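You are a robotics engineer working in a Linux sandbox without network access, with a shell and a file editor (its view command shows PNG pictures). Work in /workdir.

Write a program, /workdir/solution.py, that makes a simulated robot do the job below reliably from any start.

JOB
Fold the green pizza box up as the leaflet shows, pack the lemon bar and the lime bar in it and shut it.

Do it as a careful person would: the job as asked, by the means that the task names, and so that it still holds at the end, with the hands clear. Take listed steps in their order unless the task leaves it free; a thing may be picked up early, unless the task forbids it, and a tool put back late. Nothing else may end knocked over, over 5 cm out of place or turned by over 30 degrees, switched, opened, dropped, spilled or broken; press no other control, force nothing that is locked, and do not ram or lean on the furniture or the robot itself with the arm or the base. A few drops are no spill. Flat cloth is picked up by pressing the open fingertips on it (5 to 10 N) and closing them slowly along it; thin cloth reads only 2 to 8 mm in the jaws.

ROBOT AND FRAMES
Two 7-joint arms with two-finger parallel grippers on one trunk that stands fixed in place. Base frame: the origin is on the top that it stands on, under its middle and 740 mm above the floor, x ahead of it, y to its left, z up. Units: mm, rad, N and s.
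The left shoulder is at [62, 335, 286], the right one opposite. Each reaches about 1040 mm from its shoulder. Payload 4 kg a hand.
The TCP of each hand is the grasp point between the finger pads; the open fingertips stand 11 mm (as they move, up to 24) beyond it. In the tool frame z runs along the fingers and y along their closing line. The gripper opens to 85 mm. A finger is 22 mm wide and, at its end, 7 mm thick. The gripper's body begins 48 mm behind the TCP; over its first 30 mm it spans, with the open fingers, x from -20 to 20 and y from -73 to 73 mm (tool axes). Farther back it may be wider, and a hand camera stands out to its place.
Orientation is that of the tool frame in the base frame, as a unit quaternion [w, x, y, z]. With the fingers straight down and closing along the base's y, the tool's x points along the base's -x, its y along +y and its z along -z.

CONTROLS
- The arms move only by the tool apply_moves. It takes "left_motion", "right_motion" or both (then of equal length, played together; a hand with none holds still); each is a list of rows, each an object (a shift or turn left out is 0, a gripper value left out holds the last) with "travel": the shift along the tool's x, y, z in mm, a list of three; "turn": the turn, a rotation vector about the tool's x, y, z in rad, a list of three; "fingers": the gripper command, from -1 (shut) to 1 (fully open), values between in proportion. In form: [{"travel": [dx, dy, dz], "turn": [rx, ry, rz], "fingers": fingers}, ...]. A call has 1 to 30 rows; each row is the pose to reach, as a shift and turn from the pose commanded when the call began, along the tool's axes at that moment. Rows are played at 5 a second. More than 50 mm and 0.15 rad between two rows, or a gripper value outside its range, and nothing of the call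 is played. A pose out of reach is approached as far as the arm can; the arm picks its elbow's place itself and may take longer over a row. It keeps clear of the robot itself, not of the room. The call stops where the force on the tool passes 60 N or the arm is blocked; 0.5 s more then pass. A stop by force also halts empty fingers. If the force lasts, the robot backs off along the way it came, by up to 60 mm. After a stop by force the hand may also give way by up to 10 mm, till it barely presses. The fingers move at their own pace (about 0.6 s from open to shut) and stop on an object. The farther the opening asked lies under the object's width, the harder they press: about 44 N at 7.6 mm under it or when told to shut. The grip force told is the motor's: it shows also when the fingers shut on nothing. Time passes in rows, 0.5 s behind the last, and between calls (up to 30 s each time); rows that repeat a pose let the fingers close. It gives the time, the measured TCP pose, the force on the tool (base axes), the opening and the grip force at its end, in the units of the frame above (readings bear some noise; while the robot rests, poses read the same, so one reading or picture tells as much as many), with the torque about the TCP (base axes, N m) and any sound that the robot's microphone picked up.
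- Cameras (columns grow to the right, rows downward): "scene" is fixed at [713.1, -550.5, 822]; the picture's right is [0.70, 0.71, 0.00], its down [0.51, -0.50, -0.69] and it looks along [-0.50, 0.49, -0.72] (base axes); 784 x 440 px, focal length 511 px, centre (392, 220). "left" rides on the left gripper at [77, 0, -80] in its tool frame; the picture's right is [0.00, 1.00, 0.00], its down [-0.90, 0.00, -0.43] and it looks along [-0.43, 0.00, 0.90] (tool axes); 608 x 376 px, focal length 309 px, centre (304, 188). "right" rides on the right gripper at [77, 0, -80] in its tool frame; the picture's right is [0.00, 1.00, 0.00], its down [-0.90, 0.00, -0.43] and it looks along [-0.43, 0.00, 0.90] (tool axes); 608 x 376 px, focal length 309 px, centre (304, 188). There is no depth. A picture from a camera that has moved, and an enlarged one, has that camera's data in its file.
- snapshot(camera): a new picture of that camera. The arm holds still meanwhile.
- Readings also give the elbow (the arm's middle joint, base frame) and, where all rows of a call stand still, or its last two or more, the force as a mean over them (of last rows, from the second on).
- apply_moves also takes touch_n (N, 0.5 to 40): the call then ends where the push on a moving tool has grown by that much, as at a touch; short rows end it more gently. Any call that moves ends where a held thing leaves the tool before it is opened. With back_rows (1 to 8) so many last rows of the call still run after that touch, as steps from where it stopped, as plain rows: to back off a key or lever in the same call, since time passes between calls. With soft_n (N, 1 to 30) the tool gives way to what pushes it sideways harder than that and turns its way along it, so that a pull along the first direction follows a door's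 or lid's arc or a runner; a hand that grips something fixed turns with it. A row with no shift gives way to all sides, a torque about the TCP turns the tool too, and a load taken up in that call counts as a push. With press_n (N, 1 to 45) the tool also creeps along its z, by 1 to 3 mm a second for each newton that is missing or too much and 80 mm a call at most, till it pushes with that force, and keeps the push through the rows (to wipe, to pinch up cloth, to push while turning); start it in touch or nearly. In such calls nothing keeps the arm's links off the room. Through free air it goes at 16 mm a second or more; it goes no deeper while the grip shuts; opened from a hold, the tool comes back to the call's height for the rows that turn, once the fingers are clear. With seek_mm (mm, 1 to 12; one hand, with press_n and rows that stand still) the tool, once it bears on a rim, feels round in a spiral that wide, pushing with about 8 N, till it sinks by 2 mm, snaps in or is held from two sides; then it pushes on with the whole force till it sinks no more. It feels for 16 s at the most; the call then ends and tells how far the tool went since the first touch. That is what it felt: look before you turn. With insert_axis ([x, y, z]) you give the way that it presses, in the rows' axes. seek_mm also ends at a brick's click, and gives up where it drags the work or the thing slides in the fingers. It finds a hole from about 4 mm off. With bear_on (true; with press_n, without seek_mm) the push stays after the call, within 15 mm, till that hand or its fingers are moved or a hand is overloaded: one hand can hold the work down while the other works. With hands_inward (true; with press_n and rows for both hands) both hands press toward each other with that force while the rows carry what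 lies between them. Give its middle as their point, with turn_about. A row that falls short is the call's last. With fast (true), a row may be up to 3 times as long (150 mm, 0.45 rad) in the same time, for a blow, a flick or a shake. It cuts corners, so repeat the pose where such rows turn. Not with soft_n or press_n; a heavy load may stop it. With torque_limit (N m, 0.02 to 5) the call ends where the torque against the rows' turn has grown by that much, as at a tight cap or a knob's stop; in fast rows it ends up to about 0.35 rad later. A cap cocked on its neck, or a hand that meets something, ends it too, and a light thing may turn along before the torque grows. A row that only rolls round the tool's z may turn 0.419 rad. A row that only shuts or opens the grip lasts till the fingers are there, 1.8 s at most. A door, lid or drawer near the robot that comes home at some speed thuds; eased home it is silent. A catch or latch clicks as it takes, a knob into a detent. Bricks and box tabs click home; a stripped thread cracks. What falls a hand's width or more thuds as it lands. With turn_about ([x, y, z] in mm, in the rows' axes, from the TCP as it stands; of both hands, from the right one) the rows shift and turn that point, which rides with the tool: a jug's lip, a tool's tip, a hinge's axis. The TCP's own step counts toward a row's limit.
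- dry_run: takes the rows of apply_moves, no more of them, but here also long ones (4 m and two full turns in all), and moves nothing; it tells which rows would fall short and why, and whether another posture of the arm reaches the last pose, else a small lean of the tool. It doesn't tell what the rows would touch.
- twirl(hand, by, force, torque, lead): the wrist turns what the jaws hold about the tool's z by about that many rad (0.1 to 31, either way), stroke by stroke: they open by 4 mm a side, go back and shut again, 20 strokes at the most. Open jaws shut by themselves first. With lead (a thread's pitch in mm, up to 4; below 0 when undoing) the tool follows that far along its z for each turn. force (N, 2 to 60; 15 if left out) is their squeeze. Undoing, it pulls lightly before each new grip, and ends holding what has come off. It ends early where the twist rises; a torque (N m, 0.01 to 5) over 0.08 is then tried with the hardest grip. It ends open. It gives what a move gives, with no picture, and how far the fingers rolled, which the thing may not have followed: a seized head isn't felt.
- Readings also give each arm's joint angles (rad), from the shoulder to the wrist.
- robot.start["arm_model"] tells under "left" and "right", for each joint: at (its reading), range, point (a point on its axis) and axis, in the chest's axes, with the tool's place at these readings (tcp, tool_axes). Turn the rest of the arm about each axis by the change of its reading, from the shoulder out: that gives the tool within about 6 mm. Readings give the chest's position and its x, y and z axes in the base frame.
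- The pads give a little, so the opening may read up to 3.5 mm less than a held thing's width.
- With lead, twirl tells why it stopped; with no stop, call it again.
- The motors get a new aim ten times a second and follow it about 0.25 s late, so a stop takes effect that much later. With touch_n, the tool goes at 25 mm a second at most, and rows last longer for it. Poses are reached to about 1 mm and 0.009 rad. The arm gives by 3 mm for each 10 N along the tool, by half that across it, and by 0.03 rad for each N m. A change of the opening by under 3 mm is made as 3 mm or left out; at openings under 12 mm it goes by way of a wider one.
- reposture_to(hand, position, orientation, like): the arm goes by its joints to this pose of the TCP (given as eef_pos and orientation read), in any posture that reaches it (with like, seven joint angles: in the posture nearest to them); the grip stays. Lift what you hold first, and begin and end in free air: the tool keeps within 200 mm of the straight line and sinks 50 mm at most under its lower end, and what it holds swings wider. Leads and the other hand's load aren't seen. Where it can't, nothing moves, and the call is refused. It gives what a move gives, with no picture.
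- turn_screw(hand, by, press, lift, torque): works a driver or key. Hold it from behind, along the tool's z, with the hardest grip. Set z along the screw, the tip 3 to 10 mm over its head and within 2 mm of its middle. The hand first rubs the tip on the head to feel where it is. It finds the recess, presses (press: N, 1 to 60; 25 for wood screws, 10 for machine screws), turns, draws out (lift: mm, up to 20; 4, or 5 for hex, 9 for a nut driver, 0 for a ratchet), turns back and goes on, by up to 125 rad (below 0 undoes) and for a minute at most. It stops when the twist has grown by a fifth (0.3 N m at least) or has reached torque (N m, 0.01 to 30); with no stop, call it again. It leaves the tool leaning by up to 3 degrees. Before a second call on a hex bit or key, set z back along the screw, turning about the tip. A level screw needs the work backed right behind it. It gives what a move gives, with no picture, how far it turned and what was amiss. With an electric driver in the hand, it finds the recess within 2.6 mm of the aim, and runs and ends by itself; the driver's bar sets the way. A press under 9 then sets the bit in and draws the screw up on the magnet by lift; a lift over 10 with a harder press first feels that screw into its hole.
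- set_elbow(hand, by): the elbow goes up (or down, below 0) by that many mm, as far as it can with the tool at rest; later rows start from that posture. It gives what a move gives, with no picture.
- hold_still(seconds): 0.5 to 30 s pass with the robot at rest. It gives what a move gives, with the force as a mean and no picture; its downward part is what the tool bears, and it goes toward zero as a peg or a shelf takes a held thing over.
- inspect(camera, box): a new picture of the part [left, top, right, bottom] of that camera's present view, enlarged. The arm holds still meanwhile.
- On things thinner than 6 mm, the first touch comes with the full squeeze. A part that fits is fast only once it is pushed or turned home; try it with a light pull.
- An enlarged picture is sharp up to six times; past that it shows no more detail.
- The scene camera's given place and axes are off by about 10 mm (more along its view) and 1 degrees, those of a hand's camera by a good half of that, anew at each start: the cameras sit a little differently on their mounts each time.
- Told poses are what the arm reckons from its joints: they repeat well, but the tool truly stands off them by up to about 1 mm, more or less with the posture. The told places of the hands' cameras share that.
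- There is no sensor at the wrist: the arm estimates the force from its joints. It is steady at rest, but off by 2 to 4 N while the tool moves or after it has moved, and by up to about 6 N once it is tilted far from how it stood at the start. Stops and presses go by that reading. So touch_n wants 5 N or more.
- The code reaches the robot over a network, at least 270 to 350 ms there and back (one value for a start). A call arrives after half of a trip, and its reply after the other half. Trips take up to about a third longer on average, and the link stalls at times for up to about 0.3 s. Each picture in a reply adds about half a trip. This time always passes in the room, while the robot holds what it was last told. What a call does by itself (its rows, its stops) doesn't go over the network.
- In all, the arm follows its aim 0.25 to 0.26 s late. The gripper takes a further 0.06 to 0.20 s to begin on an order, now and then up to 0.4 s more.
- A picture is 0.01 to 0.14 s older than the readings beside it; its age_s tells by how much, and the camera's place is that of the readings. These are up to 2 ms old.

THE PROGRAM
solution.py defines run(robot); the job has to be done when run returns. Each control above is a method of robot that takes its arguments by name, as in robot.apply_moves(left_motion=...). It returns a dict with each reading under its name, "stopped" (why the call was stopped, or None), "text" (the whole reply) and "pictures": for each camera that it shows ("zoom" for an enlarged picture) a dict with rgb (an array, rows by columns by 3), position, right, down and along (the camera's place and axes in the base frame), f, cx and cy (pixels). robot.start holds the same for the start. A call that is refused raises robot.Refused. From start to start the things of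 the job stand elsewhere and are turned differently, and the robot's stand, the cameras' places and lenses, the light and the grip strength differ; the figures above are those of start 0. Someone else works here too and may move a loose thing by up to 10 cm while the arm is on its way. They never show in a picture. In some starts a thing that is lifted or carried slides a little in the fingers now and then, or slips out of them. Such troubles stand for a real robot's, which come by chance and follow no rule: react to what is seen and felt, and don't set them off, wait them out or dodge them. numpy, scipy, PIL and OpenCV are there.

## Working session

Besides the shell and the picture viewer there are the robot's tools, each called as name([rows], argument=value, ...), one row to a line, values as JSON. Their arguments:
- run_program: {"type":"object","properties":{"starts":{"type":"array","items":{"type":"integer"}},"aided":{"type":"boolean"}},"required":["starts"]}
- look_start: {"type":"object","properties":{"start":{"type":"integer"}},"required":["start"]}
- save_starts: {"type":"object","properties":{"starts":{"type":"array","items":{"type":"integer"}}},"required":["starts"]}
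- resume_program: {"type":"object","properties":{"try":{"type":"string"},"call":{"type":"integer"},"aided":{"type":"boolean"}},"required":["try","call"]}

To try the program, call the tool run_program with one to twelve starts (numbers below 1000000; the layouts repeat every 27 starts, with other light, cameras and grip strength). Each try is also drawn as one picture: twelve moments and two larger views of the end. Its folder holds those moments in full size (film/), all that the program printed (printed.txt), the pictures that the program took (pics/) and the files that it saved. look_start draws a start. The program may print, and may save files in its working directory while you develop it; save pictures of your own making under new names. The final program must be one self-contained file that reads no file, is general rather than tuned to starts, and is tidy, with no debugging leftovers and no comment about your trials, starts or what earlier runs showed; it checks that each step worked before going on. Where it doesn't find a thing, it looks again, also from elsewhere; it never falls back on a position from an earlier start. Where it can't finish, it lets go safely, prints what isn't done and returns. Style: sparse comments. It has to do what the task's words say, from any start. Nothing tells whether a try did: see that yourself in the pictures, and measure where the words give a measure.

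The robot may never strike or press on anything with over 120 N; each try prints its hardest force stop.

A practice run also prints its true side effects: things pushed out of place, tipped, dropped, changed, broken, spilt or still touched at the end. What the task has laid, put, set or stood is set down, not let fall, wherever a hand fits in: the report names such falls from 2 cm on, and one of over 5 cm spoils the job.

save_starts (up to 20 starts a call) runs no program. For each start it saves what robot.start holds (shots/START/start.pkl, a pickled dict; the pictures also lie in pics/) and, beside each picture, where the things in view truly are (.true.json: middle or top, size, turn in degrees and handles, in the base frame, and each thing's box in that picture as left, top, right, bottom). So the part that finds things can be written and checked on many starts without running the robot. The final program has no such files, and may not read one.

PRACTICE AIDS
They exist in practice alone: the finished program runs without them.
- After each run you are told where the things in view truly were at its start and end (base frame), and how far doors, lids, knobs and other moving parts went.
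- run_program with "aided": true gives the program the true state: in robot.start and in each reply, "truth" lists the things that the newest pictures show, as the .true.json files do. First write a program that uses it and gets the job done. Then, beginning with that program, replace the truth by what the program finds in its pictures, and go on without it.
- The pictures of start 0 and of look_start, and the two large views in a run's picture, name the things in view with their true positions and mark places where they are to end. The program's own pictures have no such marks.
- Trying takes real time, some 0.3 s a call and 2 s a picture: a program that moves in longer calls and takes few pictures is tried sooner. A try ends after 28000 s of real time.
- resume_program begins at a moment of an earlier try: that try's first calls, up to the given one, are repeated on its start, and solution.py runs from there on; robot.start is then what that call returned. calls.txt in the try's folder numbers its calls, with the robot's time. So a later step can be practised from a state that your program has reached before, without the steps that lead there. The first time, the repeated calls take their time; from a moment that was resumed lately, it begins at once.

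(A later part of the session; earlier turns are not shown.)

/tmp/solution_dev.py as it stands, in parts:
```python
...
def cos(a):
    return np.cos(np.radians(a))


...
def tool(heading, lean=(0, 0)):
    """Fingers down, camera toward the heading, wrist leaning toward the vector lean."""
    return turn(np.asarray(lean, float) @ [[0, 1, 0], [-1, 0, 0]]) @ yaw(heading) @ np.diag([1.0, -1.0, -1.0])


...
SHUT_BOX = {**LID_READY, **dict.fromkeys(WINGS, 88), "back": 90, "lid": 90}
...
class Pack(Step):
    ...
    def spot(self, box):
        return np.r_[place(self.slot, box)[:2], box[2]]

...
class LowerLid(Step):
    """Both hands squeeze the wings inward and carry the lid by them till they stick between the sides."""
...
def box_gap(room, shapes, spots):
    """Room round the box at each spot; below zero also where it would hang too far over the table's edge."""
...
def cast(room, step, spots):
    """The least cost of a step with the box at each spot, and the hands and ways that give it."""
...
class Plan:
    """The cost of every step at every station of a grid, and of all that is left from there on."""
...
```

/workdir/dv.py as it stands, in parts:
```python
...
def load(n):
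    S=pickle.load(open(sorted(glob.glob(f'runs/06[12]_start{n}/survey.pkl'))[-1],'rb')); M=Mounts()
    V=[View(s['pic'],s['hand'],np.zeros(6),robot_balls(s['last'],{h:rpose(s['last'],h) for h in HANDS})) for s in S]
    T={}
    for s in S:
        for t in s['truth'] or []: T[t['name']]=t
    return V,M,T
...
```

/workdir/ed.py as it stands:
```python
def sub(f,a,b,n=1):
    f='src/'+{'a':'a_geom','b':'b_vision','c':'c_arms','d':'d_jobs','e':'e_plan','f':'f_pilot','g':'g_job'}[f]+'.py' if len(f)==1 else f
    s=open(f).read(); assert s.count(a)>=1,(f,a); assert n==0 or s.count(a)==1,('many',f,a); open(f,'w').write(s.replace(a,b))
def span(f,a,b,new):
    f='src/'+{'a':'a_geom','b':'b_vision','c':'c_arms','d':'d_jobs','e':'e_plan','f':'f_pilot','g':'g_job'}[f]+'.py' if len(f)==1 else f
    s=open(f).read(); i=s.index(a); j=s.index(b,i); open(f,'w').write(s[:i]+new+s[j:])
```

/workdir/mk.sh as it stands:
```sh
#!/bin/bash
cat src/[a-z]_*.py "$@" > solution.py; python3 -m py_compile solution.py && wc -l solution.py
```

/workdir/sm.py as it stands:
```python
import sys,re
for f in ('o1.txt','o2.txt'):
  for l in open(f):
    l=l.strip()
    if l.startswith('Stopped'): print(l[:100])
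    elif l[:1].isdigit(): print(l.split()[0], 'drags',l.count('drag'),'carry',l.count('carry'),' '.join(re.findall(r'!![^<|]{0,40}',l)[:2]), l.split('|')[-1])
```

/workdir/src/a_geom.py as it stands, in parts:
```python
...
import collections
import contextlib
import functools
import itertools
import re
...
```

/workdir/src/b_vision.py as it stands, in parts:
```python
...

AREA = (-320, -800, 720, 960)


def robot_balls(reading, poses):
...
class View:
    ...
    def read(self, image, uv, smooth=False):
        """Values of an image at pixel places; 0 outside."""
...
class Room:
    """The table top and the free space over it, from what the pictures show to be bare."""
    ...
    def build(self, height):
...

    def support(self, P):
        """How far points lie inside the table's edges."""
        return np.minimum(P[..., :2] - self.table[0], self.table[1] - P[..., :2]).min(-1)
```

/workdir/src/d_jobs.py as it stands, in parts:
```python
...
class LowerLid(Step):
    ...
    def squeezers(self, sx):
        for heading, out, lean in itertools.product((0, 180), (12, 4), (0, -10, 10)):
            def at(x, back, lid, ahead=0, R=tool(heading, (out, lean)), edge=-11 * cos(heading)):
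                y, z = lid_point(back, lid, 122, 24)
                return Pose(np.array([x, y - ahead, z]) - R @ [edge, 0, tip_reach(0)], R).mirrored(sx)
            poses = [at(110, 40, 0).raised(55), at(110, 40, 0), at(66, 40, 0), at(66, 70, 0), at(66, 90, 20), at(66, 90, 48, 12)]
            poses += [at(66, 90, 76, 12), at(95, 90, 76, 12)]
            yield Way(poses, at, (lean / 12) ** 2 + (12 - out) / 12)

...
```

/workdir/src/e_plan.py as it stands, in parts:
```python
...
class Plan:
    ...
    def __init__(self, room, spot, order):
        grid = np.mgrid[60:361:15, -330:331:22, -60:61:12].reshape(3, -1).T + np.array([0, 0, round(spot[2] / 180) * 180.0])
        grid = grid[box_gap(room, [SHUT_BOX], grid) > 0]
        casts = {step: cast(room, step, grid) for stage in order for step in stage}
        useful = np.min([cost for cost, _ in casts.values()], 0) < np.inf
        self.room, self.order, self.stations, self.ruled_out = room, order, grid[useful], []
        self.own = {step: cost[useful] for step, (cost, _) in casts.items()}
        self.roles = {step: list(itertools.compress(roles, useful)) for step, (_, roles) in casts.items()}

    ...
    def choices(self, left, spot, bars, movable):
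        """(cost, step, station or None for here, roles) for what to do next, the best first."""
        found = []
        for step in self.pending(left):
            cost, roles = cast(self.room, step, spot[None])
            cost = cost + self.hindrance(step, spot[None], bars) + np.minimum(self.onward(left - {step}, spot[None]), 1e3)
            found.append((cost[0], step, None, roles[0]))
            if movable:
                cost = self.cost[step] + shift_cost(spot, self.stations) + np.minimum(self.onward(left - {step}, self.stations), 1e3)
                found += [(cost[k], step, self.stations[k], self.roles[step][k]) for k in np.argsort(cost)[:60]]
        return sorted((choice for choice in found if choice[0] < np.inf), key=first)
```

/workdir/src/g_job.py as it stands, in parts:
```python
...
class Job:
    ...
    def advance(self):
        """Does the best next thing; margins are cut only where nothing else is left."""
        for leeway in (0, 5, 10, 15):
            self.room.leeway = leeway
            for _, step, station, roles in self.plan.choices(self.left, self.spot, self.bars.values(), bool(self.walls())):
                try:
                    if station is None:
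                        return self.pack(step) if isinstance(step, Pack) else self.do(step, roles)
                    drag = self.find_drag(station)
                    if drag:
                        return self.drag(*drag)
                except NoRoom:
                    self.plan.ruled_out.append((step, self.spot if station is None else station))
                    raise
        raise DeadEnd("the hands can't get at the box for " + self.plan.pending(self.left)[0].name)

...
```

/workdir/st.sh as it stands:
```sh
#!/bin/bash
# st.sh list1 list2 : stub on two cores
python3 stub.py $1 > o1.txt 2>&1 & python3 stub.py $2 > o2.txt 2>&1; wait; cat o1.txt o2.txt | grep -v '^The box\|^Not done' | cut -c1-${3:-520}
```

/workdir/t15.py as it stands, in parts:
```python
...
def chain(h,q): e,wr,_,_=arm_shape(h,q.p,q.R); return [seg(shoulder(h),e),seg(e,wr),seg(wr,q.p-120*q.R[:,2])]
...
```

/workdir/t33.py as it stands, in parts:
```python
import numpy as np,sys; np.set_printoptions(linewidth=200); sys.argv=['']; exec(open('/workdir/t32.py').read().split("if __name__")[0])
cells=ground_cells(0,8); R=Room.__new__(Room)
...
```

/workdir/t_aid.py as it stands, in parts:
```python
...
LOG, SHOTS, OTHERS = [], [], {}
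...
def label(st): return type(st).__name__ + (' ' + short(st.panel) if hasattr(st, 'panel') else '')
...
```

```bash
cd /workdir && cat stub.py; python3 - <<'EOF'
import sys; sys.path.insert(0,'/workdir')
from ed import *
sub('d','for heading, out, lean in itertools.product((0, 180), (12, 4), (0, -10, 10)):','for heading, lean in itertools.product((0, 180), (0, -10, 10)):')
sub('d','R=tool(heading, (out, lean)), edge=-11 * cos(heading)):\n                y, z = lid_point','R=tool(heading, (12, lean)), edge=-11 * cos(heading)):\n                y, z = lid_point')
sub('d','(lean / 12) ** 2 + (12 - out) / 12)','(lean / 9) ** 2)')
EOF
cat > t40.py <<'EOF'
exec(open('dv.py').read())
import os
def room_of(H,T):
    r=Room.__new__(Room); r.table=T; r.build(H); return r
R8=pickle.load(open('rooms8.pkl','rb'))
jobs=[(f'8v {n} L{n%27}',*R8[n]) for n in (113,70,125,71,123,100,110,50,115,138,21)]
for run in ('091_start123','092_start100','091_start110','092_start140'):
    D=pickle.load(open(f'runs/{run}/room.pkl','rb')); jobs.append((run,D['spot'],D['bars'],D['height'],D['table']))
step=LowerLid()
for name,s,B,H,T in jobs:
    r=room_of(H,T); grid = np.mgrid[60:361:15, -330:331:22, -60:61:12].reshape(3, -1).T + np.array([0, 0, round(s[2] / 180) * 180.0])
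    grid = grid[box_gap(r, [SHUT_BOX], grid) > 0]; c,roles=cast(r,step,grid); k=np.argsort(c)[:3]
    print(name,(c<np.inf).sum(),[(grid[i].astype(int).tolist(),round(c[i],1)) for i in k])
EOF
python3 t40.py
```

```text
# kinematic dry run of the executor on the surveyed rooms
exec(open('t4.py').read().split("if __name__")[0])
import traceback
class Stub:
    class Refused(Exception): pass
    def __init__(s):
        s.q={h:lens_at(np.multiply((250,430,480),[1,SIDE[h],1]),90*SIDE[h]) for h in HANDS}; s.t=0; s.calls=0; s.start=s.reply(); s.minslack=99
    def reply(s):
        r=dict(text='heard: click, click',stopped=None,time=s.t)
        for h,q in s.q.items():
            x,y,z,w=Rotation.from_matrix(q.R).as_quat()
            r.update({h+'_eef_pos':q.p+[0,0,4]*np.array(q.p[2]<23.5),h+'_orientation':[w,x,y,z],h+'_gripper_width':q.w,h+'_gripper_force':3*(30<q.w<47),h+'_contact_force':[0,0,0],h+'_joint angles':joints_for(h,q),h+'_elbow':arm_shape(h,q.p,q.R)[0]})
        return r
    def apply_moves(s,**k):
        for h in HANDS:
            rows=k.get(h+'_motion')
            if rows:
                assert len(rows)<=30; p,R,_=s.q[h]; a=s.q[h]
                for r in rows:
                    b=Pose(p+R@r['travel'],R@turn(np.degrees(r['turn'])),round((r['fingers']+1)*42.5,3))
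                    assert norm(b.p-a.p)<=50 and norm(turn_of(a.R.T@b.R))<8.55,(norm(b.p-a.p),norm(turn_of(a.R.T@b.R))); a=b
                    s.minslack=min(s.minslack,arm_shape(h,b.p,b.R)[3])
                s.q[h]=b; n=len(rows)
        s.t+=n/5+.9; s.calls+=1; return s.reply()
    def dry_run(s,**k): return dict(text='')
    def hold_still(s,seconds): s.t+=seconds+.4; return s.reply()
def survey(self):
    self.room,self.spot,B=room_of(N); self.bars=dict(zip(BARS,B))
    self.plan=Plan(self.room,self.spot,self.order); self.plan.reckon(self.bars.values()); self.pilot=Pilot(self.arms,self.room); self.note_things()
    self.arms.force=lambda h:np.zeros(3)
def look(self,step=Step()):
    self.arms.robot.t+=1
    if type(step) is not Step:
        if step.seen_from_afar: self.stand_back(place(box_points({**self.angles,**step.result},50),self.spot),False)
        self.angles={**self.angles,**step.result}; out.append(f'{label(step)}')
    self.sought.clear(); self.plan.reckon(self.bars.values())
    self.note_things()
Job.survey,Job.look=survey,look
Job.confirm_box=lambda s:None
Job.shoot=lambda s,h=HANDS:[]
def find_bar(views,name,box,near=None): return near
def wrapm(name,f):
    g=getattr(Job,name)
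    def h(self,*a): out.append(f(self,*a)); return g(self,*a)
    setattr(Job,name,h)
wrapm('drag',lambda s,h,w,sp:f'drag{h[0]}{np.round(sp[-1]).astype(int).tolist()}')
wrapm('carry',lambda s,n,h,i,k,g,f:f'carry:{n},{h[0]}{np.round(s.bars[n]).astype(int).tolist()}>{np.round(g()).astype(int).tolist()}')
wrapm('recover',lambda s,t:f'!!{t}')
_s=Flight.search
def search(self):
    t=time.time(); r=_s(self)
    if len(r)>2 or time.time()-t>2: out.append(f'<{len(r)}legs {time.time()-t:.0f}s>')
    return r
Flight.search=search
for N in map(int,sys.argv[1:]):
    out=[]; t=time.time(); R=Stub()
    try: run(R)
    except Exception: print(traceback.format_exc(limit=-3)[-400:])
    print(N,' '.join(out),f'| robot {R.t:.0f}s calls {R.calls} slack {R.minslack:.0f} cpu {time.time()-t:.0f}',flush=True)
8v 113 L5 8 [([150, -198, -24], np.float64(3.2)), ([180, -198, -24], np.float64(3.4)), ([105, -176, -36], np.float64(4.6))]
8v 70 L16 0 [([60, -330, -60], np.float64(inf)), ([60, -330, -48], np.float64(inf)), ([60, -330, -36], np.float64(inf))]
8v 125 L17 0 [([60, -330, -60], np.float64(inf)), ([60, -330, -48], np.float64(inf)), ([60, -330, -36], np.float64(inf))]
8v 71 L17 1 [([180, -66, 12], np.float64(3.4)), ([300, -286, 24], np.float64(inf)), ([300, -264, -12], np.float64(inf))]
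8v 123 L15 132 [([210, -198, -24], np.float64(0.8)), ([195, -198, -24], np.float64(0.8)), ([225, -176, -36], np.float64(0.8))]
8v 100 L19 59 [([210, -198, -24], np.float64(0.6)), ([195, -198, -24], np.float64(0.7)), ([225, -198, -24], np.float64(0.7))]
8v 110 L2 0 [([60, -330, -60], np.float64(inf)), ([60, -330, -48], np.float64(inf)), ([60, -330, -36], np.float64(inf))]
8v 50 L23 7 [([165, -88, 0], np.float64(1.8)), ([165, -66, 0], np.float64(2.0)), ([180, -22, 12], np.float64(2.4))]
8v 115 L7 58 [([165, 132, 192], np.float64(0.0)), ([165, 110, 192], np.float64(0.0)), ([165, 154, 192], np.float64(0.1))]
8v 138 L3 645 [([165, 132, 192], np.float64(0.0)), ([210, 132, 192], np.float64(0.0)), ([255, 176, 216], np.float64(0.0))]
8v 21 L21 630 [([180, 154, 192], np.float64(0.0)), ([180, 132, 192], np.float64(0.0)), ([255, 198, 216], np.float64(0.0))]
091_start123 278 [([195, -44, 12], np.float64(0.0)), ([210, -44, 12], np.float64(0.1)), ([180, -132, -12], np.float64(0.2))]
092_start100 201 [([195, -44, 12], np.float64(0.1)), ([225, -198, -24], np.float64(0.3)), ([180, -22, 12], np.float64(0.3))]
091_start110 72 [([195, -88, 0], np.float64(0.3)), ([180, -88, 0], np.float64(0.5)), ([180, -66, 0], np.float64(0.6))]
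092_start140 36 [([195, -198, -24], np.float64(1.0)), ([180, -22, 12], np.float64(1.9)), ([210, -198, -24], np.float64(1.9))]
```

```bash
cd /workdir && head -20 src/a_geom.py && cat > /tmp/e3.py <<'EOF'
import sys; sys.path.insert(0,'/workdir')
from ed import *
sub('e','''        casts = {step: cast(room, step, grid) for stage in order for step in stage}
''','''        casts, self.leeway = {}, {}
        for step in itertools.chain(*order):
            for self.leeway[step] in LEEWAYS:
                casts[step] = cast(room.eased(self.leeway[step]), step, grid)
                if np.isfinite(casts[step][0]).sum() >= 5:
                    break
''')
sub('e','cost, roles = cast(self.room, step, spot[None])','cost, roles = cast(self.room.eased(self.leeway[step]), step, spot[None])')
sub('b','''    def support(self, P):''','''    def eased(self, leeway):
        """The same room with the margins round the things cut by at least that much."""
        room = copy.copy(self)
        room.leeway = max(leeway, self.leeway)
        return room

    def support(self, P):''')
sub('b','AREA = (-320, -800, 720, 960)\n','AREA = (-320, -800, 720, 960)\nLEEWAYS = (0, 5, 10, 15)\n')
sub('g','''        for leeway in (0, 5, 10, 15):
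            self.room.leeway = leeway
''','''        for self.room.leeway in LEEWAYS:
''')
sub('a','import contextlib\n','import contextlib\nimport copy\n')
EOF
python3 /tmp/e3.py; cat t4.py | head -20; cat >> t_aid.py <<'EOF'
_plan = Plan.__init__
def plan_init(self, *a):
    _plan(self, *a); LOG.append('PLAN ' + ' '.join(f'{label(s)}:{np.isfinite(c).sum()}' + f'/LEEWAY{self.leeway[s]}' * (self.leeway[s] > 0) for s, c in self.own.items()))
Plan.__init__ = plan_init
EOF
./mk.sh t_aid.py; python3 - <<'EOF'
import pickle
R=pickle.load(open('/workdir/rooms.pkl','rb')); R8=pickle.load(open('/workdir/rooms8.pkl','rb')); print(sorted(R)); print([type(x) for x in R[0]])
for n in (70,125,110,113): R[1000+n]=R8[n]
pickle.dump(R,open('/workdir/rooms.pkl','wb'))
EOF
```

```text
"""Folds the green pizza box, packs the lemon bar and the lime bar in it and shuts it."""
import collections
import contextlib
import functools
import itertools
import re
from typing import NamedTuple

import cv2
import numpy as np
from scipy import linalg, ndimage, optimize
from scipy.spatial import cKDTree
from scipy.spatial.transform import Rotation

HANDS = ("left", "right")
SIDE = {"left": 1, "right": -1}
OTHER = {"left": "right", "right": "left"}
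UP = np.array([0.0, 0.0, 1.0])


exec(open('dv.py').read())
W=pickle.load(open('rooms.pkl','rb'))
def room_of(n):
    s,B,H,tb=W[n]; R=Room.__new__(Room); R.build(H); R.table=tb; s=s.copy(); s[2]=s[2]%360 if abs(wrap(s[2]))>90 else wrap(s[2]); return R,s,list(B.values())
def label(st): return type(st).__name__[:3]+(str(getattr(st,"panel",""))[2:3]+str(getattr(st,"panel",""))[-3:-1].replace("'",'').replace(' ','').replace('(','').replace(')',''))
if __name__=='__main__':
  t=time.time(); order=stages(); print([(label(s),[len(p) for p in s.parts],len(pairings(s)) if len(s.parts)>1 else 0) for g in order for s in g],time.time()-t)
  for n in map(int,sys.argv[1:]):
    R,s,B=room_of(n); t=time.time(); P=Plan(R,s,order); t1=time.time()-t; P.reckon(B)
    left=frozenset(P.own); o=f'{n} N{len(P.stations)} {t1:.0f}s {np.round(s)} '; first=True
    bad=[label(k) for k,v in P.own.items() if v.min()==np.inf]
    while left:
        C=P.choices(left,s,B,not first); first=False
        if not C: o+=' STUCK '+label(P.pending(left)[0]); left-={P.pending(left)[0]}; continue
        c,st,stn,roles=C[0]
        if stn is not None: s=stn; o+=f'\n    ->{s.astype(int).tolist()}'
        o+=f" {label(st)}:{list(roles)[0][0]}{cast(R,st,s[None])[0][0]:.1f}"; left-={st}
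    print(o,bad,f'{time.time()-t:.0f}s')
2230 solution.py
[0, 1, 2, 3, 4, 5, 6, 7, 8, 9, 10, 11, 12, 13, 14, 15, 16, 17, 18, 19, 20, 21, 22, 23, 24, 25, 26]
[<class 'numpy.ndarray'>, <class 'dict'>, <class 'numpy.ndarray'>, <class 'numpy.ndarray'>]
```

```bash
cd /workdir && sed -i 's/R.build(H); R.table=tb;/R.table=tb; R.build(H);/' t4.py && (timeout 500 ./st.sh "1070 1110" "1125 19" >/dev/null; python3 sm.py)
```

```text
1070 drags 11 carry 8 !!there is no clear way for the hands drag !!there is no clear way for the hands drag  robot 976s calls 321 slack 0 cpu 95
1110 drags 5 carry 3   robot 773s calls 256 slack -3 cpu 63
1125 drags 4 carry 3   robot 694s calls 230 slack 1 cpu 54
19 drags 4 carry 4   robot 736s calls 245 slack 4 cpu 67
```

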